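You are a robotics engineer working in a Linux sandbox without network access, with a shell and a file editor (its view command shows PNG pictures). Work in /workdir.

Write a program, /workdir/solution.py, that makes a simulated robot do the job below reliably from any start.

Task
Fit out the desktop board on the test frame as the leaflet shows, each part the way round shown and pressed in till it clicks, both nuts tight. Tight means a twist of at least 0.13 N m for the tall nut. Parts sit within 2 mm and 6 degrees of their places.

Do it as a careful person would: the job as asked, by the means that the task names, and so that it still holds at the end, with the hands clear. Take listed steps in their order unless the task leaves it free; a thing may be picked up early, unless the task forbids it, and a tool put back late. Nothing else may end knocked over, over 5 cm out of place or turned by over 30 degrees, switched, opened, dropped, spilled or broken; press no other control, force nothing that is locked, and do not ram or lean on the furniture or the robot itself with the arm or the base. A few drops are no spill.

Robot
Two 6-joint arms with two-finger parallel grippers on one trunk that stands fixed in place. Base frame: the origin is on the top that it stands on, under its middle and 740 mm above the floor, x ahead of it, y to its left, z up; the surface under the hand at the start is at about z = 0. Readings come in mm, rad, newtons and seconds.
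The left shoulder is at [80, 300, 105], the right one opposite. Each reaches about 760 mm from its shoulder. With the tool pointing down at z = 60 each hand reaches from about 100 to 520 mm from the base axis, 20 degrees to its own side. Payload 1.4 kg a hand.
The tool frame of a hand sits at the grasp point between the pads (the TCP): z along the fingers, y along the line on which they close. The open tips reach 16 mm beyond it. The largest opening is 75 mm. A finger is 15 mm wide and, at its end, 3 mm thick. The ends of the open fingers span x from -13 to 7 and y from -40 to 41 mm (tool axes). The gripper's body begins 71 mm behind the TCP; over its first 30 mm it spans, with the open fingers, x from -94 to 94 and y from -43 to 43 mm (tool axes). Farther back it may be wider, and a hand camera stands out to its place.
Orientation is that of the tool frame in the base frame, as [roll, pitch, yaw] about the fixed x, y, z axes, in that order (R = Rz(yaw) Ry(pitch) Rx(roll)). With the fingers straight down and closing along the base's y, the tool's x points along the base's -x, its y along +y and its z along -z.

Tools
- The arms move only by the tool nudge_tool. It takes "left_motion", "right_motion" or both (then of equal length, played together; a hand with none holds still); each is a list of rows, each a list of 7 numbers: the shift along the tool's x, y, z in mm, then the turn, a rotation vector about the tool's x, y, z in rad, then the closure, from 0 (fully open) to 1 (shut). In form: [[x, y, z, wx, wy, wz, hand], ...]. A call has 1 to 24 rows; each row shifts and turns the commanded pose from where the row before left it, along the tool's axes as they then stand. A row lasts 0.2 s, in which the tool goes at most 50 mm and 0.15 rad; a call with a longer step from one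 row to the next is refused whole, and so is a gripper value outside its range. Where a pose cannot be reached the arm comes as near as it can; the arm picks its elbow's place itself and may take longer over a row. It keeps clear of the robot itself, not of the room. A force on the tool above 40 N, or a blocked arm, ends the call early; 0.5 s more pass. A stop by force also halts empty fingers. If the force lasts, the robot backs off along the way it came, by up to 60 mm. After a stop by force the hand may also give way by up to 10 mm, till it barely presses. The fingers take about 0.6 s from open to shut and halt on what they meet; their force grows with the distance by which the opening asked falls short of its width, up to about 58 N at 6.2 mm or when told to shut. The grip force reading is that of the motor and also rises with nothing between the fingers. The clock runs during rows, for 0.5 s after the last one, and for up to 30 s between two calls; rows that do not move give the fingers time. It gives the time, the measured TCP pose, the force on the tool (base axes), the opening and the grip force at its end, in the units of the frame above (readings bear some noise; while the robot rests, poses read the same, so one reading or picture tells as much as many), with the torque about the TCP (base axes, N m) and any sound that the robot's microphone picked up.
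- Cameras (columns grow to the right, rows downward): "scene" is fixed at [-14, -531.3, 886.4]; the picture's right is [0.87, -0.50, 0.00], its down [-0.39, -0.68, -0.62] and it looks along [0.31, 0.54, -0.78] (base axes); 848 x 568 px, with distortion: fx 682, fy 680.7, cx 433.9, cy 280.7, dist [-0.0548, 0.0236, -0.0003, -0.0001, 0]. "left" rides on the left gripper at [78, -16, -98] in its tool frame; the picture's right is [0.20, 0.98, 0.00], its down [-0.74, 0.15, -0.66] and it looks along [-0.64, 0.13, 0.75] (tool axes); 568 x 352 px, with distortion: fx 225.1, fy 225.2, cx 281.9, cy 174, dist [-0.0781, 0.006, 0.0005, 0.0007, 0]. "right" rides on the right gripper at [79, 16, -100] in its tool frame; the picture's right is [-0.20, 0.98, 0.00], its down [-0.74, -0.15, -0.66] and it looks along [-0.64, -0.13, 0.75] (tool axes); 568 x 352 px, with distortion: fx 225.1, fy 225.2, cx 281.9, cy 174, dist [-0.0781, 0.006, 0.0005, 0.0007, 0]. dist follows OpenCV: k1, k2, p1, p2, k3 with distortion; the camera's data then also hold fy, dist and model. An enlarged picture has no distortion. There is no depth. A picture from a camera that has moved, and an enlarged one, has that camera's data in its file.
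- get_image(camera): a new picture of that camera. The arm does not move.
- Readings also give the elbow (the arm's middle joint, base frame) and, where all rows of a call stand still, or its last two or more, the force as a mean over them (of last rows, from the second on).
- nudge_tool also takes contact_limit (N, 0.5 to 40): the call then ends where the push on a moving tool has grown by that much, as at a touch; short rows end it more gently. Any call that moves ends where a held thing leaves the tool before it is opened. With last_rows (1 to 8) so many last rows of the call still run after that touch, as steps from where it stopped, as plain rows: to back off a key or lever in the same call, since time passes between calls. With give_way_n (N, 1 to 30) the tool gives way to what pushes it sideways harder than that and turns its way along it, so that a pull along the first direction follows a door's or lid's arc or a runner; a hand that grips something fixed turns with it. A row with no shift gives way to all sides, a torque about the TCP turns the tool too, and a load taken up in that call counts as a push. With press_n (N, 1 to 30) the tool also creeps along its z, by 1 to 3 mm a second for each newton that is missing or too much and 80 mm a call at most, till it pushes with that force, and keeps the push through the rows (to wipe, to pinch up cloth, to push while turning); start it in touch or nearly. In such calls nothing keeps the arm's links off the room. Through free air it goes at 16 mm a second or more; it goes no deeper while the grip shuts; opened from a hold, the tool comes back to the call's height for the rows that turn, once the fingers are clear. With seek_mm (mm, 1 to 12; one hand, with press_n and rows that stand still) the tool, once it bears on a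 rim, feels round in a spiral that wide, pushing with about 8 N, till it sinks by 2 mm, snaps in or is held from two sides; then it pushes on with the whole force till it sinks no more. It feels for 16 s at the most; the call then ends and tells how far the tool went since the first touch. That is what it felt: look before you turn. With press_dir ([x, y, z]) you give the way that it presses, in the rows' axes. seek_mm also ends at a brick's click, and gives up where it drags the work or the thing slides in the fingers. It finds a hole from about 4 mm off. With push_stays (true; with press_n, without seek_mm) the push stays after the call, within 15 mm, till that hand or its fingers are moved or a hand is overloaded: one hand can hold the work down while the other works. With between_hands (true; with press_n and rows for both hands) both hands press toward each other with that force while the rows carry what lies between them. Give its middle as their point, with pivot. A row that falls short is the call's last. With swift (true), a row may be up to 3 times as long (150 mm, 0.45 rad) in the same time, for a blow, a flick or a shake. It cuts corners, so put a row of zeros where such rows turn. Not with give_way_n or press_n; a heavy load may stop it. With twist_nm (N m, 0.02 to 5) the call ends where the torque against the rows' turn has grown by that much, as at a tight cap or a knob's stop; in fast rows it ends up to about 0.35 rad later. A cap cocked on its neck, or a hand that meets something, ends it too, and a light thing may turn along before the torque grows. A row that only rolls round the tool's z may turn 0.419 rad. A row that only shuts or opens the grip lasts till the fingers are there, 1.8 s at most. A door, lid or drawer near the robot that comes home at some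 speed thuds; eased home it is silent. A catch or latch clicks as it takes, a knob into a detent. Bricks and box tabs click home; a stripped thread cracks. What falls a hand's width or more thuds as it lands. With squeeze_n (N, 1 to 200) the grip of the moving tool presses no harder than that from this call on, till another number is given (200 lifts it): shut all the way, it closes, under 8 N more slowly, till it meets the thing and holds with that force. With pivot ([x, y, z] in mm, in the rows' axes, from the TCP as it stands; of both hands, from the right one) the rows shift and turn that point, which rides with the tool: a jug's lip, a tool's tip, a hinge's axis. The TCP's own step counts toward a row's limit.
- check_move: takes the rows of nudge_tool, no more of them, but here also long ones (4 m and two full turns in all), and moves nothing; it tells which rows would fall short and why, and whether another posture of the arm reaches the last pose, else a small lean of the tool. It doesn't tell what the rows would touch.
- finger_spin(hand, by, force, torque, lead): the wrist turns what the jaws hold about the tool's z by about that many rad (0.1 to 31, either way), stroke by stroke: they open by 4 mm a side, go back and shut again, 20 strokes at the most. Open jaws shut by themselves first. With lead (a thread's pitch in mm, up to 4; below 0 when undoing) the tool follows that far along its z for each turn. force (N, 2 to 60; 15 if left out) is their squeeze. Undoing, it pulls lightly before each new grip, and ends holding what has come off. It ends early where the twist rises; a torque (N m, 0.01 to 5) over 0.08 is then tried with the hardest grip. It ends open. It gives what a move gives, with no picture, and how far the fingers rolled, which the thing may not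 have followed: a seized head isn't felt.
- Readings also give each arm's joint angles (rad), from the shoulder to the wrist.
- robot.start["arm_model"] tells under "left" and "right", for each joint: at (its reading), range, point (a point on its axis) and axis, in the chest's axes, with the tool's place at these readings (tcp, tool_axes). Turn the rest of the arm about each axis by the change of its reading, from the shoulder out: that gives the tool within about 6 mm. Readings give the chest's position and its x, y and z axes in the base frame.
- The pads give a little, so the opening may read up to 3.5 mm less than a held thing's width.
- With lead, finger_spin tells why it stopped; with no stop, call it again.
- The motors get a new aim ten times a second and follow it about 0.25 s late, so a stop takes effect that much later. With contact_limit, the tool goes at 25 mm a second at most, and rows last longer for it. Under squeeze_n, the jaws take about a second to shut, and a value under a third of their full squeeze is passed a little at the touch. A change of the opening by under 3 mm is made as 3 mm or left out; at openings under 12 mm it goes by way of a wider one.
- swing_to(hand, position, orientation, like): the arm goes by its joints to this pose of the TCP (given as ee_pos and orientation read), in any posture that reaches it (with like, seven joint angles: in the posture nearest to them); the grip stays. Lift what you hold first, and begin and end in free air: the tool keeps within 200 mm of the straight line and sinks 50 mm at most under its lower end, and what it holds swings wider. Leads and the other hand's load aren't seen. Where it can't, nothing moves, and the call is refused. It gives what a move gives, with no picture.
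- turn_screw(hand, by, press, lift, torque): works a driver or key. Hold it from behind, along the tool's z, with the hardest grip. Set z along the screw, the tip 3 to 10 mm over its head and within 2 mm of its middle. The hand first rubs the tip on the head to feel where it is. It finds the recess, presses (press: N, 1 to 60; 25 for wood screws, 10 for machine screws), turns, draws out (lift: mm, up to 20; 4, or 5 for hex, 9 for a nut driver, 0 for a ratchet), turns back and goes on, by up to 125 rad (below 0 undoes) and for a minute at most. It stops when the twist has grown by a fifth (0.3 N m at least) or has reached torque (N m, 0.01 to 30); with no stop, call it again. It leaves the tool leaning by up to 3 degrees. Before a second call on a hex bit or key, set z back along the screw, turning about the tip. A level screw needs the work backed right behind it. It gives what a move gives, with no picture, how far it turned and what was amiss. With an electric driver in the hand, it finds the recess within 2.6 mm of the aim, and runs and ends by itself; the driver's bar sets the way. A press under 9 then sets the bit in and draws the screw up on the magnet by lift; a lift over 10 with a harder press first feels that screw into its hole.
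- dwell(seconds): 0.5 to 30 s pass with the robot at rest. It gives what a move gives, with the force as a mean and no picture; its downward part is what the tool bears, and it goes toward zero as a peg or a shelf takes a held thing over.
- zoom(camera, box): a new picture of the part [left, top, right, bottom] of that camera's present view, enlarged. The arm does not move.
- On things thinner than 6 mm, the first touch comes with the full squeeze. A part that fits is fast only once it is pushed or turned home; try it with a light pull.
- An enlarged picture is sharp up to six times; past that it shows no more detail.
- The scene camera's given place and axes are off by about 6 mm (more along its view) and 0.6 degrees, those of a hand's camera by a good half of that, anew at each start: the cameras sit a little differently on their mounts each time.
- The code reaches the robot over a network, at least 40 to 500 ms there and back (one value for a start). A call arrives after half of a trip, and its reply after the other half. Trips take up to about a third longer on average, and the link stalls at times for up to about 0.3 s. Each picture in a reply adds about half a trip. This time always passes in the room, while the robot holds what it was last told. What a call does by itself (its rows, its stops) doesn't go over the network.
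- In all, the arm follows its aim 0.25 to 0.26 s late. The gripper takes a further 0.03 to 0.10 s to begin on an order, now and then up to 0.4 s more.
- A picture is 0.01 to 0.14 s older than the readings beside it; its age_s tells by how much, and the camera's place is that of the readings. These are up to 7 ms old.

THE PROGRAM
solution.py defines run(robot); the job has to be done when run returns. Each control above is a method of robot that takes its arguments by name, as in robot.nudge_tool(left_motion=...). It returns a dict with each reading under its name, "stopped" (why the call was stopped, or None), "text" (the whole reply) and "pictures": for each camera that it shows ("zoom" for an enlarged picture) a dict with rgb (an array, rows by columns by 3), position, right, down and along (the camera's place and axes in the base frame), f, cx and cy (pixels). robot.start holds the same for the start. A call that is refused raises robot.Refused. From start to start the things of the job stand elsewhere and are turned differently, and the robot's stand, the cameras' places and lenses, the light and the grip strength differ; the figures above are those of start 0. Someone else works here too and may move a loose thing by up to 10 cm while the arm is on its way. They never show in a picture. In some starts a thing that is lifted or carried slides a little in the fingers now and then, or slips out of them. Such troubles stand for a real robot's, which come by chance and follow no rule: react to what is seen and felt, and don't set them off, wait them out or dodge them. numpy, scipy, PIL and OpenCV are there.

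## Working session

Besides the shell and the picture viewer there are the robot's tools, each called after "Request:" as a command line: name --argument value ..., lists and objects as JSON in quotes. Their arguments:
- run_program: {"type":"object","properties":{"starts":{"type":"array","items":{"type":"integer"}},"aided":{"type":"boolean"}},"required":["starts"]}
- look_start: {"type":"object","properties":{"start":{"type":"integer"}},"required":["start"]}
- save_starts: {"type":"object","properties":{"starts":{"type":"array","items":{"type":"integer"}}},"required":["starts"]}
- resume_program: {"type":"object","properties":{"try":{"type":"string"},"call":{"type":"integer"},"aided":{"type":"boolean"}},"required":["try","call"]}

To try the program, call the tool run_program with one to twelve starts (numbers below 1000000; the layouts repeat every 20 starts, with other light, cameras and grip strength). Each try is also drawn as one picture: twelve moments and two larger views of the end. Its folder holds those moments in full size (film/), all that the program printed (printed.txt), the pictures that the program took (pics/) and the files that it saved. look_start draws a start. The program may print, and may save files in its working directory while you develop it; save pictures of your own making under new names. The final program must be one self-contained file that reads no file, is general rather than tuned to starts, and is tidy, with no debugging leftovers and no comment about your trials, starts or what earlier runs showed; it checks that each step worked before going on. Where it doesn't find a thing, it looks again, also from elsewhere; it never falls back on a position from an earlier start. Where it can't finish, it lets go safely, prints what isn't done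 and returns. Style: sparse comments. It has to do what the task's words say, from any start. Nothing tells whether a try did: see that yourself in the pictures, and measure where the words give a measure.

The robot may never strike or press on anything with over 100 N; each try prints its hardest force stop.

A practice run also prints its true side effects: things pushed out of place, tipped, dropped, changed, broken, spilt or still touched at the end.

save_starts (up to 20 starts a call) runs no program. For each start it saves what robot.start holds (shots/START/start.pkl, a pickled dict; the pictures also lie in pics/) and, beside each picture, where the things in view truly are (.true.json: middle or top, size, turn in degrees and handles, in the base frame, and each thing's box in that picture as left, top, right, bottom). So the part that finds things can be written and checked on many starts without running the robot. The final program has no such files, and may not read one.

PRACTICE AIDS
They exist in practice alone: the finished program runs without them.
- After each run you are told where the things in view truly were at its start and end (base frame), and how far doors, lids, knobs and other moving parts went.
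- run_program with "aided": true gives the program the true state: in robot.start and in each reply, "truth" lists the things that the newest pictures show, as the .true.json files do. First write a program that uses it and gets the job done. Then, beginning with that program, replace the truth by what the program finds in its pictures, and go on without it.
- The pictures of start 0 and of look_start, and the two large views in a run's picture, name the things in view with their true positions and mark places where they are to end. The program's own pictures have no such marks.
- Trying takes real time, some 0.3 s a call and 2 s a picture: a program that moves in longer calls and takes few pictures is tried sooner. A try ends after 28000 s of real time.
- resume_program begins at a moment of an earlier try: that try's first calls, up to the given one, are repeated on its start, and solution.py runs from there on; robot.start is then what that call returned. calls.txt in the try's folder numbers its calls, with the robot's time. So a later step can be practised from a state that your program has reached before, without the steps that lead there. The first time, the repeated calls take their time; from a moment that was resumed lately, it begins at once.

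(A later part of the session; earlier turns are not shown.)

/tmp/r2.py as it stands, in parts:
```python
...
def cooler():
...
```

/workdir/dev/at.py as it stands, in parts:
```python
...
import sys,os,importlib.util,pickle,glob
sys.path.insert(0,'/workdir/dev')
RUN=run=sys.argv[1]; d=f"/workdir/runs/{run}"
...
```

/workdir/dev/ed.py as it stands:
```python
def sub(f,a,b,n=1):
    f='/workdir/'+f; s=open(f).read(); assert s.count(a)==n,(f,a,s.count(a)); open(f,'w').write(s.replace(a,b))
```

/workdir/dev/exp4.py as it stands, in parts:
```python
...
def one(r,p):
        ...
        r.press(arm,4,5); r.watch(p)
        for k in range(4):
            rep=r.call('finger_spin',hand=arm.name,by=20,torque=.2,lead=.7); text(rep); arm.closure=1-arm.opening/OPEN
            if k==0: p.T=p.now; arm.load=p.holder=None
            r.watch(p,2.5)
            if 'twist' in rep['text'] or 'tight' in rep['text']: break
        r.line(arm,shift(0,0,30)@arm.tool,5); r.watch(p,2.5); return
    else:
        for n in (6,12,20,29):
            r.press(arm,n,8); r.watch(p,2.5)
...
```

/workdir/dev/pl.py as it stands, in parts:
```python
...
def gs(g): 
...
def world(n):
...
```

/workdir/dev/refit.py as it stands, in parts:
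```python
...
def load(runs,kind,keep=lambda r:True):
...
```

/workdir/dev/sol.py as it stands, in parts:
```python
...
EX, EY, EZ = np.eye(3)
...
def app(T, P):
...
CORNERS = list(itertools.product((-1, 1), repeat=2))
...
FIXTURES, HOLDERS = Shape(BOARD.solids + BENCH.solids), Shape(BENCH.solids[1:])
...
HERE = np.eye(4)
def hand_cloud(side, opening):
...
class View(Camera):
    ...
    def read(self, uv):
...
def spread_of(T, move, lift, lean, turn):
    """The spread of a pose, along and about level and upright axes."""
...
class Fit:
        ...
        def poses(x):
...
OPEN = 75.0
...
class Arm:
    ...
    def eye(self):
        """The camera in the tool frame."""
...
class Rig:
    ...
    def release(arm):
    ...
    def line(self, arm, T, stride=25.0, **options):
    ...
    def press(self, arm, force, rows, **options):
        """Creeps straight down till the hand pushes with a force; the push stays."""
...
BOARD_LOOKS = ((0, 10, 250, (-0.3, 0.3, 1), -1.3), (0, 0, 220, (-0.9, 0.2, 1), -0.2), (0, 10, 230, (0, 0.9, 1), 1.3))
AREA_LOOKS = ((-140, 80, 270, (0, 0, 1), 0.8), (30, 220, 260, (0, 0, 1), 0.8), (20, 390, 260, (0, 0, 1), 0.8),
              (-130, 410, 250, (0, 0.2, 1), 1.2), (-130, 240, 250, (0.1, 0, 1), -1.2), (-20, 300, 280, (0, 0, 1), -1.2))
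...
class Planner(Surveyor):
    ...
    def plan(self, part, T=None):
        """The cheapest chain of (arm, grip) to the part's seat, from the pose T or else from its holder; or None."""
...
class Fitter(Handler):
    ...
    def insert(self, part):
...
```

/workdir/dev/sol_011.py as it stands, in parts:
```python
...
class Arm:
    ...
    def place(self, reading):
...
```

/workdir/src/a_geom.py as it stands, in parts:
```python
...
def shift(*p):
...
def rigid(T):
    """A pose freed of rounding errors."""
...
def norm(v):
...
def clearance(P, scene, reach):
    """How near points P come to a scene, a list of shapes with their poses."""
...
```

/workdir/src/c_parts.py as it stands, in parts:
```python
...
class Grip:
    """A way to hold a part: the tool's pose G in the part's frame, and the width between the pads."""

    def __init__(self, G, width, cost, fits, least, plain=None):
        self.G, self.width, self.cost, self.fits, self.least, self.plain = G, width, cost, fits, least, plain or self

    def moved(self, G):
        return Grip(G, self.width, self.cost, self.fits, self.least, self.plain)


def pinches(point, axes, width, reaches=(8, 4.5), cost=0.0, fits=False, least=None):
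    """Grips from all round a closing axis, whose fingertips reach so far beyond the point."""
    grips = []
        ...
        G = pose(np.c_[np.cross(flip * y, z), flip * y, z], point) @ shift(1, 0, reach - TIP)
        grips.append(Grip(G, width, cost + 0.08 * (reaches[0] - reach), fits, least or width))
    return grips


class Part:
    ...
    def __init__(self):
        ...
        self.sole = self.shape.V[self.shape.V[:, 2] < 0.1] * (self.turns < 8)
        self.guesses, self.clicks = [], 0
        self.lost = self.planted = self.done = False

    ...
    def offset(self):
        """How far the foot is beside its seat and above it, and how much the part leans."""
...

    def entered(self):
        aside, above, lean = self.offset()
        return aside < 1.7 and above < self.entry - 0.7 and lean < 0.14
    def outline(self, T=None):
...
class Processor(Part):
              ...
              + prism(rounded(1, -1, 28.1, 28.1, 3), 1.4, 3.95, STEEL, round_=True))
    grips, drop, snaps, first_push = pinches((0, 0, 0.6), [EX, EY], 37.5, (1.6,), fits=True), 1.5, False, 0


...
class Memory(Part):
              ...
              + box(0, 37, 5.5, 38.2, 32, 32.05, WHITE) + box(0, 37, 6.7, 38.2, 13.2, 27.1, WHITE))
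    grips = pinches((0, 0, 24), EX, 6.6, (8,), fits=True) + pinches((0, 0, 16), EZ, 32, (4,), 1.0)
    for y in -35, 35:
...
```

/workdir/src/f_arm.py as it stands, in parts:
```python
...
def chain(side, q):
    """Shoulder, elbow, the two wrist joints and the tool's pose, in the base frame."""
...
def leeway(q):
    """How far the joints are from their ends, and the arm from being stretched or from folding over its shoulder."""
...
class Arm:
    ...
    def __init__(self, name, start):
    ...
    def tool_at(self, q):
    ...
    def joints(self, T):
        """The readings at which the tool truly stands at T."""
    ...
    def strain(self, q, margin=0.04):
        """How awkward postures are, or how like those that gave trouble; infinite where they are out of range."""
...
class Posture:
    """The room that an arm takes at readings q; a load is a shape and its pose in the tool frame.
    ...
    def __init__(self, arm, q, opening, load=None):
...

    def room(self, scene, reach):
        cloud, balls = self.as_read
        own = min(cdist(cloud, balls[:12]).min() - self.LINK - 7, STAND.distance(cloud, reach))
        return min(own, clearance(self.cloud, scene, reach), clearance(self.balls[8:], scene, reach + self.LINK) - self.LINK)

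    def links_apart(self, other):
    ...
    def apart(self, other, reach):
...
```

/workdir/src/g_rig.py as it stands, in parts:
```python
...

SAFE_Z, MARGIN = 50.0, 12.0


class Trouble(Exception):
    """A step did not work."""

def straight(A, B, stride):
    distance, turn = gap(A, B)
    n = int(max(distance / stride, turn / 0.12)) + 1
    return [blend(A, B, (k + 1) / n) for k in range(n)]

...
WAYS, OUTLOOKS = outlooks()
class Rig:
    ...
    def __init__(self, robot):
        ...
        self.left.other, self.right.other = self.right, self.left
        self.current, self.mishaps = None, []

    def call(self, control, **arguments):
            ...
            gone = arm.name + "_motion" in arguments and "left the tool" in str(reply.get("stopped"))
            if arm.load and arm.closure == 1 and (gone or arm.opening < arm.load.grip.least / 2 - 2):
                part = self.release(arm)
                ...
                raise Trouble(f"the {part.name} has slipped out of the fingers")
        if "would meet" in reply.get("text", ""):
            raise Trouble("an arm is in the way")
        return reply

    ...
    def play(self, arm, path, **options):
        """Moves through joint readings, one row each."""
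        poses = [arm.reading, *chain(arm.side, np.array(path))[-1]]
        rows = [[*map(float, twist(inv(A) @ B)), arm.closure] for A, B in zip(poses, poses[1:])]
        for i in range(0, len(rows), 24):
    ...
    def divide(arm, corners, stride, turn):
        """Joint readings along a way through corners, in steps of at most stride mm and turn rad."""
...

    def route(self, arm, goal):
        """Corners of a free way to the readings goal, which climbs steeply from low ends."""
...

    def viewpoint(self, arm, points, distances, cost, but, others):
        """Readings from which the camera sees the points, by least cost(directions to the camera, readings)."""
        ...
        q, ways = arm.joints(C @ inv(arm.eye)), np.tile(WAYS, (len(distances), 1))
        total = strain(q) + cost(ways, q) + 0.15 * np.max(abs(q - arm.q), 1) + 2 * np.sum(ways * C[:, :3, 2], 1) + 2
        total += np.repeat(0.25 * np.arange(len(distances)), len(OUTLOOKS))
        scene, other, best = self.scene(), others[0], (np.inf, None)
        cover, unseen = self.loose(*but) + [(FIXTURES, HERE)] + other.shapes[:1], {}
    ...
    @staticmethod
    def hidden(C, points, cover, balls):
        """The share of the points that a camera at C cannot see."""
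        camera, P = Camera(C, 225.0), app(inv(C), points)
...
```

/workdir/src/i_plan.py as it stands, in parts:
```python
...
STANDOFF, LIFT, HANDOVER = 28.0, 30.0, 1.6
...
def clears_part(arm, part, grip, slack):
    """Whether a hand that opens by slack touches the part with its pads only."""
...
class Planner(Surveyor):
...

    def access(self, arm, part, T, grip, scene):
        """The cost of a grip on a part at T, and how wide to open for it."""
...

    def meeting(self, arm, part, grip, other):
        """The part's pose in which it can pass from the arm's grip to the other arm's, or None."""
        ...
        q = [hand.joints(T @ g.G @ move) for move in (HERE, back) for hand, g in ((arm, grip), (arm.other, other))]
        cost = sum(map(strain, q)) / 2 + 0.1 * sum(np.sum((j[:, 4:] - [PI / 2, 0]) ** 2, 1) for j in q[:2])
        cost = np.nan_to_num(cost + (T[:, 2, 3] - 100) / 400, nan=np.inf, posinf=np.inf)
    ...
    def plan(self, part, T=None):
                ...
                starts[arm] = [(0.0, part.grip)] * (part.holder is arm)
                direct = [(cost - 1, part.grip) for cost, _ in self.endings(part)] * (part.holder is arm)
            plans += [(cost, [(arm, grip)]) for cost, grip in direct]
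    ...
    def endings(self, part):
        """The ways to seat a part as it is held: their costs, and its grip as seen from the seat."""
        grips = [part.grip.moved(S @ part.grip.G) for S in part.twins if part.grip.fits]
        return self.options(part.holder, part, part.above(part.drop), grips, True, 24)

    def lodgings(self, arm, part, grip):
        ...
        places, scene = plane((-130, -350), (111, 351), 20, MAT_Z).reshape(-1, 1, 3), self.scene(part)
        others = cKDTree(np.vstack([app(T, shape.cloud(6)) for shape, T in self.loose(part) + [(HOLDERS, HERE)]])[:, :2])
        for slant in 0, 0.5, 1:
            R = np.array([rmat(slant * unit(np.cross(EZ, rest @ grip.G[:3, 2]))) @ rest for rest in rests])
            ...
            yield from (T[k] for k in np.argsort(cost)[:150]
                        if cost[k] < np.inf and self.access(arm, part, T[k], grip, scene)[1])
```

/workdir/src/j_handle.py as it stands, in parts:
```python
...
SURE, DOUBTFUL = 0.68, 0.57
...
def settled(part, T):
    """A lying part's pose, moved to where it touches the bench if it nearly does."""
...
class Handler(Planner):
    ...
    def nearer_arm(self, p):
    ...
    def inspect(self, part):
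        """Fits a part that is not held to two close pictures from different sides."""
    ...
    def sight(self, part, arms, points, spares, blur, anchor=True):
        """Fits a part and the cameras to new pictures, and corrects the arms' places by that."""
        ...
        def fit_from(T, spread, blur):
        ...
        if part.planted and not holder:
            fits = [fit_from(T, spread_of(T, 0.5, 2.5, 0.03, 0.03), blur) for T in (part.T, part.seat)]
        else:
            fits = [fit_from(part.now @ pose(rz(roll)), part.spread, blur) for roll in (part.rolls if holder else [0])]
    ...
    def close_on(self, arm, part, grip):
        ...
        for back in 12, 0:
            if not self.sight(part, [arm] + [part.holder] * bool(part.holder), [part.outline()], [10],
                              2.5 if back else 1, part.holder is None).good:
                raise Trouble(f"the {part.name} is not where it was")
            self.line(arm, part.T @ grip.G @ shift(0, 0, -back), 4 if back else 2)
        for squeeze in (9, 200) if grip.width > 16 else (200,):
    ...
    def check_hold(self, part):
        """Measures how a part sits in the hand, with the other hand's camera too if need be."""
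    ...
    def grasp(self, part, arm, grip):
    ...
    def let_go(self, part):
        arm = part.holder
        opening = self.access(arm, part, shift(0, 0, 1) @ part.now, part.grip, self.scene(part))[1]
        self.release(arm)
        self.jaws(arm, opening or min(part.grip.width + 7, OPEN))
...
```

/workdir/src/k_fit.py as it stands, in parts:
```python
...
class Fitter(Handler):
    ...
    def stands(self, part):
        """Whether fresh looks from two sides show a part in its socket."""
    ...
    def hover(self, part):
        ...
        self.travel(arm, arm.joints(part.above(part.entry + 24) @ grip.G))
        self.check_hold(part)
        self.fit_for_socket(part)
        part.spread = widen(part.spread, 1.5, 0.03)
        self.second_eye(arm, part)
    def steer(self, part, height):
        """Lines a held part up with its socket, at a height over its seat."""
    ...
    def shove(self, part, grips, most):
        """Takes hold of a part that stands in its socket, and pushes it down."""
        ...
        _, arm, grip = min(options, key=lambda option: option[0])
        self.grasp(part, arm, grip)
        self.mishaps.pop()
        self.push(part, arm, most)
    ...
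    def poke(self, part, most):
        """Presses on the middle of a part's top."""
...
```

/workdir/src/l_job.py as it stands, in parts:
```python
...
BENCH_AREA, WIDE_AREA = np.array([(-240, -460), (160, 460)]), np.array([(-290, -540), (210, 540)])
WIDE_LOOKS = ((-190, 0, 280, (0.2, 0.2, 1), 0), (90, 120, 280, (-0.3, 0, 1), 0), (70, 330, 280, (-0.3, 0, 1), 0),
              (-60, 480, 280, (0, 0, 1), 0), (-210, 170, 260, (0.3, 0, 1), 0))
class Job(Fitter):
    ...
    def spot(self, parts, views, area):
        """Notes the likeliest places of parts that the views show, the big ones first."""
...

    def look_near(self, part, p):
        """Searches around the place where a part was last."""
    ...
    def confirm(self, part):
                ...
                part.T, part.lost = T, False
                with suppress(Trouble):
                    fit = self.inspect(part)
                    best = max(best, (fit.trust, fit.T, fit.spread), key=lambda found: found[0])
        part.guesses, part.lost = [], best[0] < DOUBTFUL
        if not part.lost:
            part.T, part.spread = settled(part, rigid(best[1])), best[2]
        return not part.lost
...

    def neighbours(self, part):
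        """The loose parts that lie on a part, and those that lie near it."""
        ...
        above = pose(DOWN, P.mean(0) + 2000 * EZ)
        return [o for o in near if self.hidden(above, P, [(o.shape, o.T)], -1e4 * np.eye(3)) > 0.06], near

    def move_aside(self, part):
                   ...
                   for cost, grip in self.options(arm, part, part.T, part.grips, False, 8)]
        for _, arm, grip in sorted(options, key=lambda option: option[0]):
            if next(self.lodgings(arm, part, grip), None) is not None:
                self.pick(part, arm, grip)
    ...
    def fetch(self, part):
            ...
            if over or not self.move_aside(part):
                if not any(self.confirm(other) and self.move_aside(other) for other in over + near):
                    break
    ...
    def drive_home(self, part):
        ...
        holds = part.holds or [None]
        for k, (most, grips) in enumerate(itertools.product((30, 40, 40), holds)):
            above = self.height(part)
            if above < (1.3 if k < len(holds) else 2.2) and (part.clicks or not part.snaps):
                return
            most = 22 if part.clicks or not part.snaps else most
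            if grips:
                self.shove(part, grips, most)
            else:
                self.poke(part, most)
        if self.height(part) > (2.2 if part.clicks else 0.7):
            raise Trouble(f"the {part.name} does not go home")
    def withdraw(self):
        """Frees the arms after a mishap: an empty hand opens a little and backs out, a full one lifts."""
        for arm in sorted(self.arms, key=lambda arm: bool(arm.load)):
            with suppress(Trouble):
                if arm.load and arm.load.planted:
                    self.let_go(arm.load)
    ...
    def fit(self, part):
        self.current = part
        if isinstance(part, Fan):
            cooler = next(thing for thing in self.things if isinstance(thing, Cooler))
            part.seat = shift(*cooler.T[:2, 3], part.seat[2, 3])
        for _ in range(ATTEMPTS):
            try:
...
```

```bash
cd /workdir; cat > /tmp/e2.py <<'E'
import sys; sys.path.insert(0,'/workdir/dev')
from ed import sub
F='src/f_arm.py'
sub(F,'''    def room(self, scene, reach):
        cloud, balls = self.as_read
        own = min(cdist(cloud, balls[:12]).min() - self.LINK - 7, STAND.distance(cloud, reach))
        return min(own, clearance(self.cloud, scene, reach), clearance(self.balls[8:], scene, reach + self.LINK) - self.LINK)
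''','''    def from_itself(self, reach):
        cloud, balls = self.as_read
        return min(cdist(cloud, balls[:12]).min() - self.LINK - 7, STAND.distance(cloud, reach))

    def room(self, scene, reach):
        return min(self.from_itself(reach), clearance(self.cloud, scene, reach),
                   clearance(self.balls[8:], scene, reach + self.LINK) - self.LINK)
''')
F='src/g_rig.py'
sub(F,'SAFE_Z, MARGIN = 50.0, 12.0\n','SAFE_Z, MARGIN = 50.0, 10.0\nPARKED = np.array([-0.45, 0.05, 1.25, 1.45, PI / 2, 0])\n')
sub(F,'''def straight(A, B, stride):
    distance, turn = gap(A, B)
    n = int(max(distance / stride, turn / 0.12)) + 1
''','''def straight(A, B, stride, turn=0.12):
    n = int(np.max(gap(A, B) / np.array([stride, turn]))) + 1
''')
sub(F,"        self.current, self.mishaps = None, []\n","        self.current = None\n")
sub(F,'''arm.opening < arm.load.grip.least / 2 - 2):''','''arm.opening < arm.load.grip.empty):''')
sub(F,'''        if "would meet" in reply.get("text", ""):
            raise Trouble("an arm is in the way")
''','''        for distance, turn in re.findall(r"short by ([\\d.]+) mm and ([\\d.]+) rad", reply.get("text", "")):
            if float(distance) > 1.5 or float(turn) > 0.015:
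                raise Trouble("an arm cannot go on")
''')
sub(F,'''        poses = [arm.reading, *chain(arm.side, np.array(path))[-1]]
''','''        poses = [arm.reading]
        for T in chain(arm.side, np.array(path))[-1]:
            poses += straight(poses[-1], T, 49, 0.148)
''')
s=open('/workdir/'+F).read(); i=s.index('    def route(self'); j=s.index('    def viewpoint(self')
s=s[:i]+'''    def passable(self, arm, goal):
        """A test of postures on the way to the readings goal; they need the more room the farther they are from its ends."""
        scene, other, ends = self.scene(), self.posture(arm.other), np.array([arm.q, goal])
        shunned = np.reshape(arm.shunned, (-1, 6))
        berths = np.minimum(0.7 * cdist(ends, shunned).min(0), 0.25)

        def survey(q):
            posture = self.posture(arm, q)
            return posture.tool, np.array([min(posture.room(scene, MARGIN), posture.apart(other, MARGIN)),
                                           posture.cloud[:, 2].min(), leeway(q).min()])

        def test(q):
            if leeway(q).min() < -0.1 or np.any(np.linalg.norm(shunned - q, axis=1) < berths):
                return False
            tool, rooms = survey(q)
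            needs = [at_end - [2, 6, 0.02] + np.max(gap(tool, T) / np.array([10, 0.08])) * np.array([0.6, 3.5, 0.01])
                     for T, at_end in surveys]
            return np.all(rooms >= np.min([*needs, [MARGIN, SAFE_Z, 0.04]], 0))

        surveys = [survey(q) for q in ends]
        return test

    def route(self, arm, goal):
        """Corners of a free way to the readings goal, or None. Two trees of ways grow from its ends till they meet."""
        test, trees, middle = self.passable(arm, goal), ([[arm.q]], [[goal]]), (arm.q + goal) / 2

        def free(a, b):
            path = self.divide(arm, [a, b], 10, 0.08)
            return all(test(path[k]) for k in sorted(range(1, len(path) - 1), key=lambda k: -(k & -k)))

        def vias():
            for by in 40, 80, 140:
                yield from (arm.joints(shift(0, 0, by) @ arm.tool_at(q)) for q in (middle, goal, arm.q))
                yield from (arm.joints(arm.tool_at(q) @ shift(0, 0, -by)) for q in (goal, arm.q))
            for k in range(500):
                node = trees[k % 2][self.chance.integers(len(trees[k % 2]))][-1]
                centre = node + self.chance.uniform(0, 1) ** 2 * ((middle, PARKED, middle)[k % 3] - node)
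                yield centre + self.chance.normal(0, self.chance.uniform(0.05, 0.45), 6)

        def link(tree, via):
            ways = sorted(tree[1:], key=lambda way: norm(way[-1] - via))[:2]
            way = next((way for way in [tree[0], *ways] if free(way[-1], via)), None)
            if way:
                tree.append(way + [via])
            return way

        if free(arm.q, goal):
            return [arm.q, goal]
        for via in vias():
            if np.all(np.isfinite(via)) and test(via):
                there, back = (link(tree, via) for tree in trees)
                if there and back:
                    corners = there + [via] + back[::-1]
                    for k in range(len(corners) - 2, 0, -1):
                        if free(corners[k - 1], corners[k + 1]):
                            del corners[k]
                    return corners
        return None

    def travel(self, arm, goal, corners=None):
        """Takes an arm to the readings goal; if it is held up, it backs off and shuns that place."""
        if not np.all(np.isfinite(goal)):
            raise Trouble(f"the {arm.name} arm cannot reach there")
        corners = corners or self.route(arm, goal)
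        if not corners:
            arm.shunned.append(goal)
            raise Trouble(f"no free way for the {arm.name} arm")
        path, arm.fix = self.divide(arm, corners, 45, 0.14), HERE
        try:
            self.play(arm, path[1:])
        except Trouble:
            arm.shunned += [arm.q, goal]
            if reached := np.linalg.norm(path - arm.q, axis=1).argmin():
                self.play(arm, path[reached - 1::-1][:3])
            raise

    def park(self, arm):
        """Takes an arm out of the other one's way."""
        if np.max(abs(PARKED - arm.q)[:3]) > 0.15:
            self.travel(arm, PARKED)

    def visit(self, arm, points, distances, cost, but=(), later=None):
        """Takes the camera to the best viewpoint with a free way, also clear of the other arm's later readings."""
        others = [self.posture(arm.other, q) for q in (later, None)]
        for _ in range(4):
            goal = self.viewpoint(arm, points, distances, cost, but, others)
            if corners := self.route(arm, goal):
                return self.travel(arm, goal, corners)
            arm.shunned += [goal] * 2
        raise Trouble(f"the {arm.name} camera finds no way to look")

'''+s[j:]
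open('/workdir/'+F,'w').write(s)
sub(F,'''        total = strain(q) + cost(ways, q) + 0.15 * np.max(abs(q - arm.q), 1) + 2 * np.sum(ways * C[:, :3, 2], 1) + 2
        total += np.repeat(0.25 * np.arange(len(distances)), len(OUTLOOKS))
''','''        total = arm.strain(q) + cost(ways, q) + 0.15 * np.max(abs(q - arm.q), 1) + 2 * np.sum(ways * C[:, :3, 2], 1)
        total += np.repeat(0.25 * np.arange(len(distances)), len(OUTLOOKS))
''')
sub(F,'''    def hidden(C, points, cover, balls):
''','''    def hidden(C, points, cover, balls=((0, 0, -1e4),)):
''')
F='src/c_parts.py'
sub(F,'''        self.G, self.width, self.cost, self.fits, self.least, self.plain = G, width, cost, fits, least, plain or self

    def moved(self, G):
        return Grip(G, self.width, self.cost, self.fits, self.least, self.plain)
''','''        self.G, self.width, self.cost, self.fits, self.empty, self.plain = G, width, cost, fits, empty, plain or self

    def moved(self, G):
        return Grip(G, self.width, self.cost, self.fits, self.empty, self.plain)
''')
sub(F,'def __init__(self, G, width, cost, fits, least, plain=None):','def __init__(self, G, width, cost, fits, empty, plain=None):')
sub(F,'''the tool's pose G in the part's frame, and the width between the pads."""''','''the tool's pose G in its frame, the width between the pads, and the opening of a miss."""''')
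sub(F,"fits, least or width))","fits, 0.7 * (least or width) - 2))")
sub(F,'''    grips, drop, snaps, first_push = pinches((0, 0, 0.6), [EX, EY], 37.5, (1.6,), fits=True), 1.5, False, 0
''','''    grips = pinches((0, 0, 0.6), [EX, EY], 37.5, (1.6, 0.3), fits=True, least=28)
    drop, snaps, first_push = 1.5, False, 0
''')
sub(F,"pinches((0, 0, 24), EX, 6.6, (8,), fits=True) +","pinches((0, 0, 24), EX, 6.6, (8, 5), fits=True) +")
sub(F,'''        self.guesses, self.clicks = [], 0
''','''        self.guesses, self.clicks, self.pushes, self.source = [], 0, 0, None
''')
E
python3 /tmp/e2.py; grep -n "strain(\|mishaps\|least" src/*.py | grep -v "^src/f_arm" | cut -c1-170
```

```text
src/a_geom.py:9:from scipy.optimize import least_squares
src/c_parts.py:20:def pinches(point, axes, width, reaches=(8, 4.5), cost=0.0, fits=False, least=None):
src/c_parts.py:26:        grips.append(Grip(G, width, cost + 0.08 * (reaches[0] - reach), fits, 0.7 * (least or width) - 2))
src/c_parts.py:73:    grips = pinches((0, 0, 0.6), [EX, EY], 37.5, (1.6, 0.3), fits=True, least=28)
src/c_parts.py:143:             + pinches((0, 0, 4.3), LEVEL, 10.8, (4, 2.5), 0.2, least=4))
src/g_rig.py:220:        """Readings from which the camera sees the points, by least cost(directions to the camera, readings)."""
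src/g_rig.py:224:        total = arm.strain(q) + cost(ways, q) + 0.15 * np.max(abs(q - arm.q), 1) + 2 * np.sum(ways * C[:, :3, 2], 1)
src/g_rig.py:252:            for tree, least in (hand, size + 23), (links, size + Posture.LINK + 23):
src/g_rig.py:253:                free &= tree.query(P, distance_upper_bound=least)[0].min(1) >= least
src/i_plan.py:40:        cost, best = grip.cost + np.mean(strain(q)), (np.inf, None)
src/i_plan.py:41:        cost += sum(2 * np.exp(-np.sum((gap(tool, T) / np.array([20, 0.5])) ** 2)) for T in self.mishaps)
src/i_plan.py:58:        rough = np.nan_to_num(penalty + strain(arm.joints(tools)) + [grip.cost for grip in grips], nan=np.inf,
src/i_plan.py:156:            cost = (strain(arm.joints(tools)) + 2 * tools[:, 2, 2] - np.minimum(room, 25) / 10
src/j_handle.py:94:        if arm.opening < grip.least - 4:
src/j_handle.py:125:        self.mishaps.append(part.T @ grip.G)
src/j_handle.py:134:        self.mishaps.pop()
src/k_fit.py:120:        self.mishaps.pop()
src/k_fit.py:131:        cost = np.nan_to_num(8 * (1 - R[:, 2, 2] ** 2) + strain(q) + 0.1 * abs(q[..., 5]), nan=np.inf, posinf=np.inf)
src/k_fit.py:158:            costs.append([strain(q) if np.isfinite(strain(q)) and Posture(arm, q, 28).room(scene, 2) > 1 else np.inf
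```

```bash
cd /workdir; cat > /tmp/e3.py <<'E'
import sys; sys.path.insert(0,'/workdir/dev')
from ed import sub
F='src/c_parts.py'
sub(F,'''    grips = pinches((0, 0, 0.6), [EX, EY], 37.5, (1.6, 0.3), fits=True, least=28)
''','''    grips = sum((pinches((0, 0, 0.6), [EX, EY], 37.5, (reach,), cost, True, 28) for reach, cost in ((1.6, 0), (0, 1.2))), [])
''')
sub(F,'''    def entered(self):
''','''    def snug(self):
        """The pose that the part has at its height if it is in its socket, and its spread: its foot cannot move aside."""
        pivot = np.eye(6)
        pivot[:3, 3:] = np.cross(np.eye(3), -self.shape.centre)
        return self.above((self.T - self.seat)[2, 3]), pivot * [0.25, 0.25, 2.5, 0.015, 0.015, 0.004]

    def entered(self):
''')
F='src/i_plan.py'
s=open('/workdir/'+F).read(); i=s.index('    def access(self'); j=s.index('    def meeting(self')
s=s[:i]+'''    def access(self, arm, part, T, grip, scene, held=False):
        """The cost of a grip on a part at T, and how wide to open for it. A grip already held may be a tighter fit."""
        tool, best = T @ grip.G, (np.inf, None)
        lift, give, margin = (0.5 * LIFT, 1.6, 0.0) if held else (LIFT, 0.0, 0.04)
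        q = arm.joints(np.array([tool, tool @ shift(0, 0, -STANDOFF), shift(0, 0, lift) @ tool]))
        cost = grip.cost + np.max(arm.strain(q, margin))
        if not np.isfinite(cost):
            return best
        posture = Posture(arm, q[0], grip.width)
        room = posture.room(scene, 4) + give
        for slack, extra in (6.0, 0.5), (10.0, 0.15), (16.0, 0):
            opening = min(grip.width + slack, OPEN)
            if room > 0 and clears_part(arm, part, grip.plain, slack):
                room = min(room, clearance(app(tool, hand_cloud(arm.side, opening)), scene, 4) + give)
                if room > 0:
                    best = min(best, (cost + extra + 0.9 / (room + 0.5) - 0.2, opening))
        if best[1] is None or posture.links_apart(Posture(arm.other, PARKED, OPEN)) < 0:
            return np.inf, None
        unseen = self.hidden(tool @ shift(0, 0, -STANDOFF) @ arm.eye, part.outline(T), scene)
        return best[0] + 3 * unseen ** 3 + 1 - max(posture.from_itself(25), 0) / 25, best[1]

    def options(self, arm, part, T, grips, fitting, most, held=False):
        """Costs of the grips that an arm can have on a part at T, the cheapest first."""
        if not grips:
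            return []
        scene, tools = self.scene(part), T @ np.array([grip.G for grip in grips])
        lean = np.arccos(np.clip(-tools[:, 2, 2], -1, 1))
        penalty = np.where(lean < part.lean + 0.1 * held, 4 * lean ** 2, np.inf) if fitting else lean ** 2
        rough, found = penalty + arm.strain(arm.joints(tools), 0) + [grip.cost for grip in grips], []
        for k in np.argsort(rough):
            if len(found) == most or rough[k] == np.inf:
                break
            cost = self.access(arm, part, T, grips[k], scene, held)[0]
            if cost < np.inf:
                found.append((cost + penalty[k], grips[k]))
        return sorted(found, key=lambda option: option[0])

'''+s[j:]
open('/workdir/'+F,'w').write(s)
sub(F,'''        cost = sum(map(strain, q)) / 2 + 0.1''','''        cost = sum(hand.strain(j) for hand, j in zip((arm, arm.other) * 2, q)) / 2
        cost += 0.1''')
sub(F,'''        return self.options(part.holder, part, part.above(part.drop), grips, True, 24)''','''        return self.options(part.holder, part, part.above(part.drop), grips, True, 24, True)''')
sub(F,'''direct = [(cost - 1, part.grip) for cost, _ in self.endings(part)]''','''direct = [(0.5 * cost - 0.5, part.grip) for cost, _ in self.endings(part)]''')
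sub(F,'''        others = cKDTree(np.vstack([app(T, shape.cloud(6)) for shape, T in self.loose(part) + [(HOLDERS, HERE)]])[:, :2])
''','''        taken = self.loose(part) + [(HOLDERS, HERE), (part.shape, part.source)]
        others = cKDTree(np.vstack([app(T, shape.cloud(6)) for shape, T in taken])[:, :2])
''')
sub(F,"(strain(arm.joints(tools)) + 2 * tools","(arm.strain(arm.joints(tools)) + 2 * tools")
sub(F,"and self.access(arm, part, T[k], grip, scene)[1])","and self.access(arm, part, shift(0, 0, 1.5) @ T[k], grip, scene)[1])")
F='src/j_handle.py'
sub(F,'''            fits = [fit_from(T, spread_of(T, 0.5, 2.5, 0.03, 0.03), blur) for T in (part.T, part.seat)]
''','''            T, spread = part.snug()
            fits = [fit_from(T, spread, blur), fit_from(part.seat, spread, blur)]
            loose = fit_from(part.T, spread_of(T, 1, 2.5, 0.05, 0.05), blur)
            fits += [loose] * int(loose.edges > max(fit.edges for fit in fits) + 0.1)
''')
sub(F,'''            if not self.sight(part, [arm] + [part.holder] * bool(part.holder), [part.outline()], [10],
                              2.5 if back else 1, part.holder is None).good:
                raise Trouble(f"the {part.name} is not where it was")
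''','''            blind = not part.holder and self.hidden(arm.tool @ arm.eye, part.outline(), self.loose(part)) > 0.7
            if not (blind or self.sight(part, [arm] + [part.holder] * bool(part.holder), [part.outline()], [10],
                                        2.5 if back else 1, part.holder is None).good):
                raise Trouble(f"the {part.name} is not where it was")
''')
sub(F,"if arm.opening < grip.least - 4:","if arm.opening < grip.empty:")
sub(F,"        self.mishaps.append(part.T @ grip.G)\n","")
sub(F,"        self.check_hold(part)\n        self.mishaps.pop()\n","        self.check_hold(part)\n")
sub(F,'''        self.grasp(part, arm, grip)
        self.line(arm, shift(0, 0, LIFT)''','''        part.source = part.T
        self.grasp(part, arm, grip)
        self.line(arm, shift(0, 0, LIFT)''')
sub(F,"part.grip, self.scene(part))[1]\n        self.release(arm)","part.grip, self.scene(part), True)[1]\n        self.release(arm)")
F='src/k_fit.py'
sub(F,"        self.mishaps.pop()\n","")
sub(F,'''        cost = np.nan_to_num(8 * (1 - R[:, 2, 2] ** 2) + strain(q) + 0.1 * abs(q[..., 5]), nan=np.inf, posinf=np.inf)
''','''        cost = 8 * (1 - R[:, 2, 2] ** 2) + [arm.strain(j) + 0.1 * abs(j[:, 5]) for arm, j in zip(self.arms, q)]
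''')
sub(F,'''            costs.append([strain(q) if np.isfinite(strain(q)) and Posture(arm, q, 28).room(scene, 2) > 1 else np.inf
                          for q in arm.joints(part.seat @ G)])
''','''            Q = arm.joints(part.seat @ G)
            costs.append([cost if cost < np.inf and Posture(arm, q, 28).room(scene, 2) > 1 else np.inf
                          for q, cost in zip(Q, arm.strain(Q))])
''')
sub(F,'''        for _ in range(4):
            self.steer(part, part.entry + 3)
            if part.drop:
                self.line(arm, shift(0, 0, part.drop - part.offset()[1]) @ arm.tool, 1)
            else:
''','''        for k in range(4):
            self.steer(part, part.entry + 3)
            if part.drop:
                self.line(arm, shift(0, 0, part.drop - part.offset()[1]) @ arm.tool, 1)
            elif k % 2:
                self.press(arm, 9, 8, seek_mm=2.5)
            else:
''')
sub(F,'''        with suppress(Trouble):
            for _ in range(most - 30):
                if part.clicks != clicks or norm(arm.force) > most - 4:
                    break
                self.line(arm, shift(0, 0, -1.5) @ arm.tool, 0.6)
''','''        with suppress(Trouble):
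            for _ in range(most - 30):
                if part.clicks != clicks or norm(arm.force) > most - 4:
                    break
                self.line(arm, shift(0, 0, -1.5 if most <= 40 else -7) @ arm.tool, 0.6 if most <= 40 else 4)
''')
F='src/l_job.py'
sub(F,'''        for k, (most, grips) in enumerate(itertools.product((30, 40, 40), holds)):
            above = self.height(part)
            if above < (1.3 if k < len(holds) else 2.2) and (part.clicks or not part.snaps):
                return
            most = 22 if part.clicks or not part.snaps else most
            if grips:
                self.shove(part, grips, most)
            else:
                self.poke(part, most)
''','''        for k in range(4 * len(holds)):
            if self.height(part) < (1.3 if k < len(holds) else 2.2) and (part.clicks or not part.snaps):
                return
            most = 22 if part.clicks or not part.snaps else 30 if not part.pushes else 40 if part.pushes < 5 else 50
            if grips := holds[part.pushes % len(holds)]:
                self.shove(part, grips, most)
            else:
                self.poke(part, most)
            part.pushes += 1
''')
sub(F,'''        """Frees the arms after a mishap: an empty hand opens a little and backs out, a full one lifts."""
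        for arm in sorted(self.arms, key=lambda arm: bool(arm.load)):
''','''        """Frees the arms after a mishap: an empty hand opens a little and backs out, a full one lifts."""
        for arm in sorted(self.arms, key=lambda arm: bool(arm.load)):
            arm.shunned.append(arm.q)
''')
sub(F,'''        self.current = part
''','''        self.current, self.left.shunned, self.right.shunned = part, [], []
''')
sub(F,'''            part.seat = shift(*cooler.T[:2, 3], part.seat[2, 3])
''','''            with suppress(Trouble):
                self.stands(cooler)
            part.seat = shift(*cooler.T[:2, 3], part.seat[2, 3])
''')
sub(F,"if self.hidden(above, P, [(o.shape, o.T)], -1e4 * np.eye(3)) > 0.06]","if self.hidden(above, P, [(o.shape, o.T)]) > 0.06]")
s=open('/workdir/'+F).read(); i=s.index('    def look_near(self'); j=s.index('    def neighbours(self')
s=s[:i]+'''    def look_near(self, part):
        """Searches around the place where a part was last."""
        if part.T is not None:
            p = part.T[:3, 3]
            arm = self.nearer_arm(p)
            self.park(arm.other)
            looks = [(p[0] + 45 * u, 45 * v - arm.side * p[1], 260, (u / 4, v / 4, 1), 0.6 * u * v) for u, v in CORNERS]
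            self.spot([part], self.survey(arm, looks), np.clip(p[:2] + [[-170], [170]], *WIDE_AREA))

    def look_everywhere(self, _):
        views = []
        for arm in self.arms:
            self.park(arm.other)
            views += self.survey(arm, BOARD_LOOKS + AREA_LOOKS + WIDE_LOOKS)
        self.spot([part for part in self.things if not (part.planted or part.holder)], views, WIDE_AREA)

    def look_under(self, part):
        """Moves the lying card that is likeliest to hide a part, and searches where it lay."""
        cards = [card for card in self.things if card.shape.radius > max(part.shape.radius, 35) and card.T is not None
                 and abs(card.T[2, 2]) < 0.7 and card.source is None and not card.planted]
        if cards:
            card = min(cards, key=lambda card: part.T is not None and clearance(part.outline(), [(card.shape, card.T)], 900))
            if self.confirm(card, DOUBTFUL) and self.move_aside(card):
                part.T = card.source @ shift(card.shape.centre)
                self.look_near(part)

    def confirm(self, part, enough):
        """Looks closely at the part's likeliest places, till it is seen at one."""
        best = 0.0, part.T, None
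        for T in [part.T] * (part.T is not None and not part.lost) + part.guesses:
            if best[0] < SURE and clearance(app(T, part.shape.centre)[None], self.loose(part), 1) > -1:
                part.T, part.lost = T, False
                with suppress(Trouble):
                    fit = self.inspect(part)
                    best = max(best, (fit.trust, settled(part, rigid(fit.T)), fit.spread), key=lambda found: found[0])
        part.guesses, part.lost = [], best[0] < enough
        _, part.T, part.spread = best
        return not part.lost

    def locate(self, part):
        """Searches ever more widely for a part, and is content with an ever less certain sight of it."""
        if self.confirm(part, SURE):
            return
        for look, enough in ((self.look_near, 0.62), (self.look_everywhere, DOUBTFUL), (self.look_under, DOUBTFUL),
                             (self.look_under, DOUBTFUL)):
            look(part)
            if self.confirm(part, enough):
                return
        raise Trouble(f"the {part.name} is not to be found")

'''+s[j:]
open('/workdir/'+F,'w').write(s)
sub(F,"self.confirm(other) and self.move_aside(other)","self.confirm(other, DOUBTFUL) and self.move_aside(other)")
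sub(F,'''        for _, arm, grip in sorted(options, key=lambda option: option[0]):
''','''        part.source = part.T
        for _, arm, grip in sorted(options, key=lambda option: option[0]):
''')
E
python3 /tmp/e3.py; python3 dev/build.py; python3 dev/lint.py; cat dev/pl.py
```

```text
unused: ['anchored']
long lines: [454, 1344, 2190] lines 2370
import sys; sys.path.insert(0,'/workdir/dev')
from det import *
def gs(g): 
    p=app(g.G,[-1,0,TIP]); return f"tip{np.round(p).astype(int)} z{np.round(g.G[:3,2],1)} w{g.width}".replace('  ',' ').replace('[ ','[').replace(' 0. ',' 0 ')
def world(n):
    V,L,R=survey(n); r=Planner.__new__(Planner); r.left,r.right=r.arms=L,R; r.chance=np.random.default_rng(0); r.mishaps=[]
    r.things=[K() for K in KINDS]
    for p,T in zip(r.things,pickle.load(open(f'/workdir/dev/det/{n}.pkl','rb'))): p.T=T
    for p in r.things:
        for _ in range(2): p.T=shift(0,0,-clearance(app(p.T,p.shape.cloud(2.5)),[(FIXTURES,HERE),(TABLE,HERE)],6))@p.T
    for k,p in enumerate(r.things): p.seat=shift(p.seats[sum(type(o) is type(p) for o in r.things[:k])])
    return r
if __name__=='__main__':
  for n in sys.argv[1:]:
    r=world(int(n)); out=[]; t0=time.time()
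    for p in r.things:
        t=time.time(); pl=r.plan(p,p.T)
        if len(sys.argv)==2: print(p.name,f'{r.cost:.2f} {time.time()-t:.1f}s',pl and [a.name[0]+' '+gs(g) for a,g in pl])
        out.append(f"{p.name[:3]} "+(''.join(a.name[0] for a,g in pl)+f"{r.cost:.1f}/{np.degrees(angle(pl[-1][1].G[:3,2],-EZ)):.0f}" if pl else 'NONE'))
        p.T=p.seat
    print(n,f'{time.time()-t0:.0f}s',' '.join(out),flush=True)
```

```bash
cd /workdir; sed -i 's/r.mishaps=\[\]/L.shunned=[]; R.shunned=[]/' dev/pl.py; sed -i "s/    for p in r.things: p.shape=Shape(type(p).solids,p.shiny)\n    return r//" dev/views.py; cat >> dev/views.py <<'E'
def upgrade(r):
    for a in r.arms: a.__dict__.setdefault('shunned',[])
    for p in r.things:
        p.__dict__.setdefault('pushes',0); p.__dict__.setdefault('source',p.T if p.holder else None)
        if p.grip is not None and not hasattr(p.grip,'empty'): p.grip.empty=p.grip.plain.empty=0.7*p.grip.least-2
    return r
_state=state
def state(run,n): return upgrade(_state(run,n))
E
(python3 dev/pl.py 0 1 2 3 4 5 6 8 9 > /tmp/o1 2>&1 &  python3 dev/pl.py 10 11 12 13 14 15 16 17 18 19 > /tmp/o2 2>&1; wait); cat /tmp/o1 /tmp/o2
```

```text
0 16s pro l2.5/15 coo l0.3/15 nut lr2.7/0 nut rl3.5/0 fan l0.6/15 mem l0.4/15 mem l0.3/0 pow rl4.2/30 boo r0.5/15 bee rl2.6/15 gra rl3.2/15 tes r2.2/30
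1 16s pro r0.7/0 coo l1.5/30 nut lr2.5/0 nut lr3.1/0 fan l1.8/30 mem l1.5/30 mem l0.9/15 pow rlr4.4/0 boo r0.2/0 bee rl4.8/30 gra lr2.4/15 tes r0.4/15
2 14s pro r0.7/0 coo l1.5/30 nut lr2.3/0 nut lr2.6/0 fan l1.8/30 mem l1.5/30 mem l0.9/15 pow rlr4.4/0 boo r0.3/15 bee rlr4.7/0 gra rlr4.1/15 tes r0.5/15
3 14s pro l0.7/0 coo l0.3/0 nut lrl4.4/0 nut lrl6.3/0 fan l0.6/15 mem l0.1/0 mem l0.1/0 pow rl2.6/15 boo r1.6/30 bee rl3.1/0 gra rl2.2/15 tes lrl6.2/15
4 16s pro r0.9/0 coo l0.4/15 nut lr2.6/0 nut lr2.5/0 fan l0.8/15 mem l0.6/15 mem l0.4/15 pow rlr4.4/0 boo r0.1/0 bee rl4.4/30 gra rlr4.6/15 tes r0.5/15
5 15s pro l0.8/0 coo l0.3/15 nut lr3.2/0 nut rl3.5/0 fan l0.7/15 mem l0.1/0 mem l0.1/0 pow lr2.9/15 boo r1.4/30 bee lr5.8/15 gra rl2.8/15 tes rlrl6.2/15
6 15s pro r0.7/0 coo l1.5/30 nut lr2.8/0 nut lr2.8/0 fan l1.8/30 mem l1.5/30 mem l1.3/15 pow rlr4.3/0 boo r0.3/0 bee rlr5.4/0 gra rl4.6/15 tes r0.5/15
8 16s pro r0.7/0 coo l1.5/30 nut lr3.6/0 nut lr2.7/0 fan l1.9/30 mem l1.5/30 mem l1.5/15 pow rlr5.2/0 boo r0.2/0 bee lr2.1/0 gra rl3.7/15 tes r0.5/15
9 16s pro r0.7/0 coo l1.9/30 nut lr2.9/0 nut lr2.4/0 fan l4.2/30 mem l1.6/30 mem r1.6/30 pow rlr4.5/0 boo r0.1/0 bee rlr4.7/0 gra rl4.0/30 tes r0.5/15
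10 17s pro l2.5/15 coo l0.4/15 nut lr3.4/0 nut rl3.4/0 fan l0.7/15 mem l0.4/15 mem l0.5/15 pow rl4.4/30 boo r0.7/15 bee rl5.0/15 gra rl3.6/15 tes r2.6/30
11 14s pro r0.8/0 coo l1.5/30 nut lr3.4/0 nut lr2.9/0 fan l2.0/30 mem l1.5/30 mem l1.3/15 pow rlr4.4/0 boo r0.4/15 bee rl4.4/30 gra rl5.4/15 tes rl3.1/15
12 15s pro r2.5/15 coo l0.6/15 nut lr2.8/0 nut lr2.7/0 fan l1.6/30 mem l0.6/15 mem l0.6/15 pow rlr4.4/0 boo r0.4/15 bee lr3.1/15 gra rl2.3/15 tes r1.5/30
13 14s pro r0.9/0 coo l1.4/30 nut lr2.8/0 nut lr2.7/0 fan l1.8/30 mem l1.5/30 mem l0.7/15 pow rlr4.4/0 boo r0.4/15 bee rl5.2/30 gra rl2.5/15 tes r0.7/15
14 14s pro r0.7/0 coo l1.4/30 nut lr3.0/0 nut lr2.7/0 fan l1.8/30 mem l1.4/30 mem l0.8/15 pow rlr4.3/0 boo r0.4/15 bee rl5.1/30 gra rl3.0/15 tes r0.5/15
15 16s pro l1.2/0 coo l0.3/15 nut lr2.9/0 nut lrl4.6/0 fan l1.7/30 mem l0.3/0 mem l0.2/0 pow rl4.0/30 boo r0.8/15 bee rlr5.6/15 gra rl3.6/0 tes r3.0/30
16 20s pro r1.9/0 coo l0.4/15 nut NONE nut lr5.3/0 fan l0.6/15 mem l0.5/15 mem l0.6/15 pow rlr4.3/0 boo r0.3/15 bee NONE gra rl2.5/15 tes r0.6/15
17 18s pro r1.5/0 coo l0.4/15 nut lr2.6/0 nut lr3.3/0 fan l1.7/30 mem l0.5/15 mem l0.5/15 pow rlr4.3/0 boo r0.2/0 bee rl3.8/0 gra rlr4.4/15 tes r0.5/15
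18 19s pro l2.0/0 coo l0.4/15 nut lr2.9/0 nut lrl3.9/0 fan l0.6/15 mem l0.4/0 mem l0.2/0 pow rl4.1/30 boo r0.5/15 bee rlr5.8/15 gra rl2.2/15 tes r2.4/30
19 15s pro l2.5/15 coo l0.4/15 nut lr3.7/0 nut lr4.4/0 fan l0.7/15 mem l0.6/15 mem l0.6/15 pow r0.5/15 boo r0.4/15 bee NONE gra rl4.5/15 tes r2.5/30
```

```bash
cd /workdir; cat > /tmp/t7.py <<'E'
import sys; sys.path.insert(0,'/workdir/dev')
from views import *
for run,n in (('024_start2',906),('024_start2',1047),('024_start6',189),('024_start6',1175),('024_start9',170),('024_start5',872),('024_start8',767),('024_start19',64),('024_start19',236),('024_start3',556)):
    r=state(run,n); name,q,goal=r.last_route; arm=getattr(r,name); arm.q=q
    t=time.time(); c=r.route(arm,goal); print(run,n,c and (len(c),len(r.divide(arm,c,45,.14))),f'{time.time()-t:.1f}s','goal room',r.posture(arm,goal).room(r.scene(),20).__round__(),round(r.posture(arm,goal).apart(r.posture(arm.other),20)))
for run,n in (('024_start19',1281),('024_start7',110),('024_start16',810),('024_start5',934),('024_start5',994)):
    r=state(run,n); print(run,n,[round(c,1) for c,g in r.endings(r.current)])
E
python3 /tmp/t7.py
```

```text
024_start2 906 (4, 26) 0.2s goal room 20 9
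024_start2 1047 (3, 23) 4.0s goal room 20 20
024_start6 189 (5, 26) 0.6s goal room 18 6
024_start6 1175 (4, 24) 0.2s goal room 20 20
024_start9 170 (4, 24) 1.4s goal room 19 4
024_start5 872 (4, 30) 3.2s goal room 20 17
024_start8 767 (3, 14) 0.5s goal room 20 20
024_start19 64 (3, 28) 0.2s goal room 1 -24
024_start19 236 (4, 15) 1.7s goal room 20 7
024_start3 556 (4, 22) 0.2s goal room -6 20
024_start19 1281 [np.float64(2.2)]
024_start7 110 [np.float64(0.3)]
024_start16 810 [np.float64(4.8)]
024_start5 934 [np.float64(2.1)]
024_start5 994 [np.float64(3.1)]
```

```bash
cd /workdir; cat > /tmp/t8.py <<'E'
import sys; sys.path.insert(0,'/workdir/dev')
from pl import *
for n in 0,10,19,12,18,16,17:
    r=world(n); p=r.things[0]; print(n,gs(r.plan(p,p.T)[-1][1]))
    for arm in r.arms:
        seen=set()
        for c,g in r.options(arm,p,p.above(p.drop),p.grips,True,30):
            k=(g.cost>1,round(g.G[2,2],2))
            if k in seen: continue
            seen.add(k); tool=p.above(p.drop)@g.G; q=arm.joints(np.array([tool,shift(0,0,30)@tool]))
            print('   ',arm.name,f'{c:.1f}',gs(g),'q2',np.round(q[:,2],2),'lee',np.round(leeway(q).min(1),2))
E
python3 /tmp/t8.py
```

```text
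0 tip[0 0 1] z[0. -0.3 -1. ] w37.5
    left 2.4 tip[0 0 1] z[0.3 0 -1. ] w37.5 q2 [1.32 1.21] lee [0.39 0.34]
    left 2.7 tip[0 0 -1] z[0. 0 -1.] w37.5 q2 [0.96 0.81] lee [0.2  0.07]
    left 3.6 tip[0 0 1] z[0. 0 -1.] w37.5 q2 [0.95 0.8 ] lee [0.2  0.06]
    right 0.9 tip[0 0 -1] z[0. 0 -1.] w37.5 q2 [1.19 1.07] lee [0.29 0.17]
    right 1.6 tip[0 0 1] z[0. 0 -1.] w37.5 q2 [1.18 1.06] lee [0.28 0.16]
    right 2.4 tip[0 0 1] z[0.3 0 -1. ] w37.5 q2 [1.5 1.4] lee [0.48 0.43]
10 tip[0 0 1] z[0.3 0 -1. ] w37.5
    left 2.4 tip[0 0 1] z[0.3 0 -1. ] w37.5 q2 [1.27 1.16] lee [0.37 0.31]
    right 1.3 tip[0 0 -1] z[0. 0 -1.] w37.5 q2 [1.15 1.03] lee [0.24 0.12]
    right 2.0 tip[0 0 1] z[0. 0 -1.] w37.5 q2 [1.15 1.02] lee [0.23 0.11]
    right 2.4 tip[0 0 1] z[0.  0.3 -1. ] w37.5 q2 [1.46 1.36] lee [0.46 0.4 ]
19 tip[0 0 1] z[0.3 0 -1. ] w37.5
    left 2.4 tip[0 0 1] z[0.3 0 -1. ] w37.5 q2 [1.3  1.19] lee [0.38 0.32]
    right 0.8 tip[0 0 -1] z[0. 0 -1.] w37.5 q2 [1.19 1.07] lee [0.32 0.2 ]
    right 1.5 tip[0 0 1] z[0. 0 -1.] w37.5 q2 [1.18 1.06] lee [0.31 0.19]
    right 2.4 tip[0 0 1] z[0.3 0 -1. ] w37.5 q2 [1.5 1.4] lee [0.48 0.43]
12 tip[0 0 1] z[0.  0.3 -1. ] w37.5
    left 2.5 tip[0 0 1] z[0. -0.3 -1. ] w37.5 q2 [1.09 0.96] lee [0.27 0.21]
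    right 0.7 tip[0 0 -1] z[0. 0 -1.] w37.5 q2 [1.43 1.33] lee [0.38 0.27]
    right 1.4 tip[0 0 1] z[0. 0 -1.] w37.5 q2 [1.42 1.32] lee [0.38 0.26]
    right 2.4 tip[0 0 1] z[0.  0.3 -1. ] w37.5 q2 [1.66 1.56] lee [0.56 0.49]
    right 3.7 tip[0 0 1] z[0.  0.5 -0.9] w37.5 q2 [2.08 2.  ] lee [0.12 0.12]
18 tip[0 0 -1] z[0. 0 -1.] w37.5
    left 2.0 tip[0 0 -1] z[0. 0 -1.] w37.5 q2 [1.   0.85] lee [0.22 0.09]
    left 2.4 tip[0 0 1] z[0. -0.3 -1. ] w37.5 q2 [1.36 1.25] lee [0.41 0.36]
    left 2.8 tip[0 0 1] z[0. 0 -1.] w37.5 q2 [0.99 0.85] lee [0.22 0.09]
    right 0.9 tip[0 0 -1] z[0. 0 -1.] w37.5 q2 [1.18 1.06] lee [0.29 0.17]
    right 1.6 tip[0 0 1] z[0. 0 -1.] w37.5 q2 [1.17 1.05] lee [0.29 0.17]
    right 2.4 tip[0 0 1] z[0.3 0 -1. ] w37.5 q2 [1.49 1.39] lee [0.47 0.42]
16 tip[0 0 -1] z[0. 0 -1.] w37.5
    left 2.4 tip[0 0 1] z[0. -0.3 -1. ] w37.5 q2 [1.29 1.18] lee [0.38 0.32]
    left 3.5 tip[0 0 1] z[0.5 0 -0.9] w37.5 q2 [1.72 1.65] lee [0.14 0.14]
    left 4.3 tip[0 0 -1] z[0. 0 -1.] w37.5 q2 [0.92 0.75] lee [0.18 0.04]
    right 0.7 tip[0 0 -1] z[0. 0 -1.] w37.5 q2 [1.6  1.51] lee [0.41 0.3 ]
    right 1.3 tip[0 0 1] z[0. 0 -1.] w37.5 q2 [1.61 1.51] lee [0.41 0.3 ]
    right 2.4 tip[0 0 1] z[0.3 0 -1. ] w37.5 q2 [1.84 1.75] lee [0.65 0.54]
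17 tip[0 0 -1] z[0. 0 -1.] w37.5
    left 2.4 tip[0 0 1] z[0.3 0 -1. ] w37.5 q2 [1.26 1.14] lee [0.36 0.3 ]
    left 2.6 tip[0 0 -1] z[0. 0 -1.] w37.5 q2 [0.95 0.8 ] lee [0.21 0.08]
    left 3.5 tip[0 0 1] z[0. 0 -1.] w37.5 q2 [0.94 0.79] lee [0.2  0.07]
    left 3.8 tip[0 0 1] z[0.5 0 -0.9] w37.5 q2 [1.73 1.65] lee [0.12 0.11]
    right 0.7 tip[0 0 -1] z[0. 0 -1.] w37.5 q2 [1.62 1.53] lee [0.44 0.33]
    right 1.3 tip[0 0 1] z[0. 0 -1.] w37.5 q2 [1.62 1.52] lee [0.43 0.32]
    right 2.4 tip[0 0 1] z[0.  0.3 -1. ] w37.5 q2 [1.85 1.76] lee [0.66 0.54]
    right 5.8 tip[0 0 1] z[0.  0.5 -0.9] w37.5 q2 [2.28 2.2 ] lee [0.05 0.05]
```

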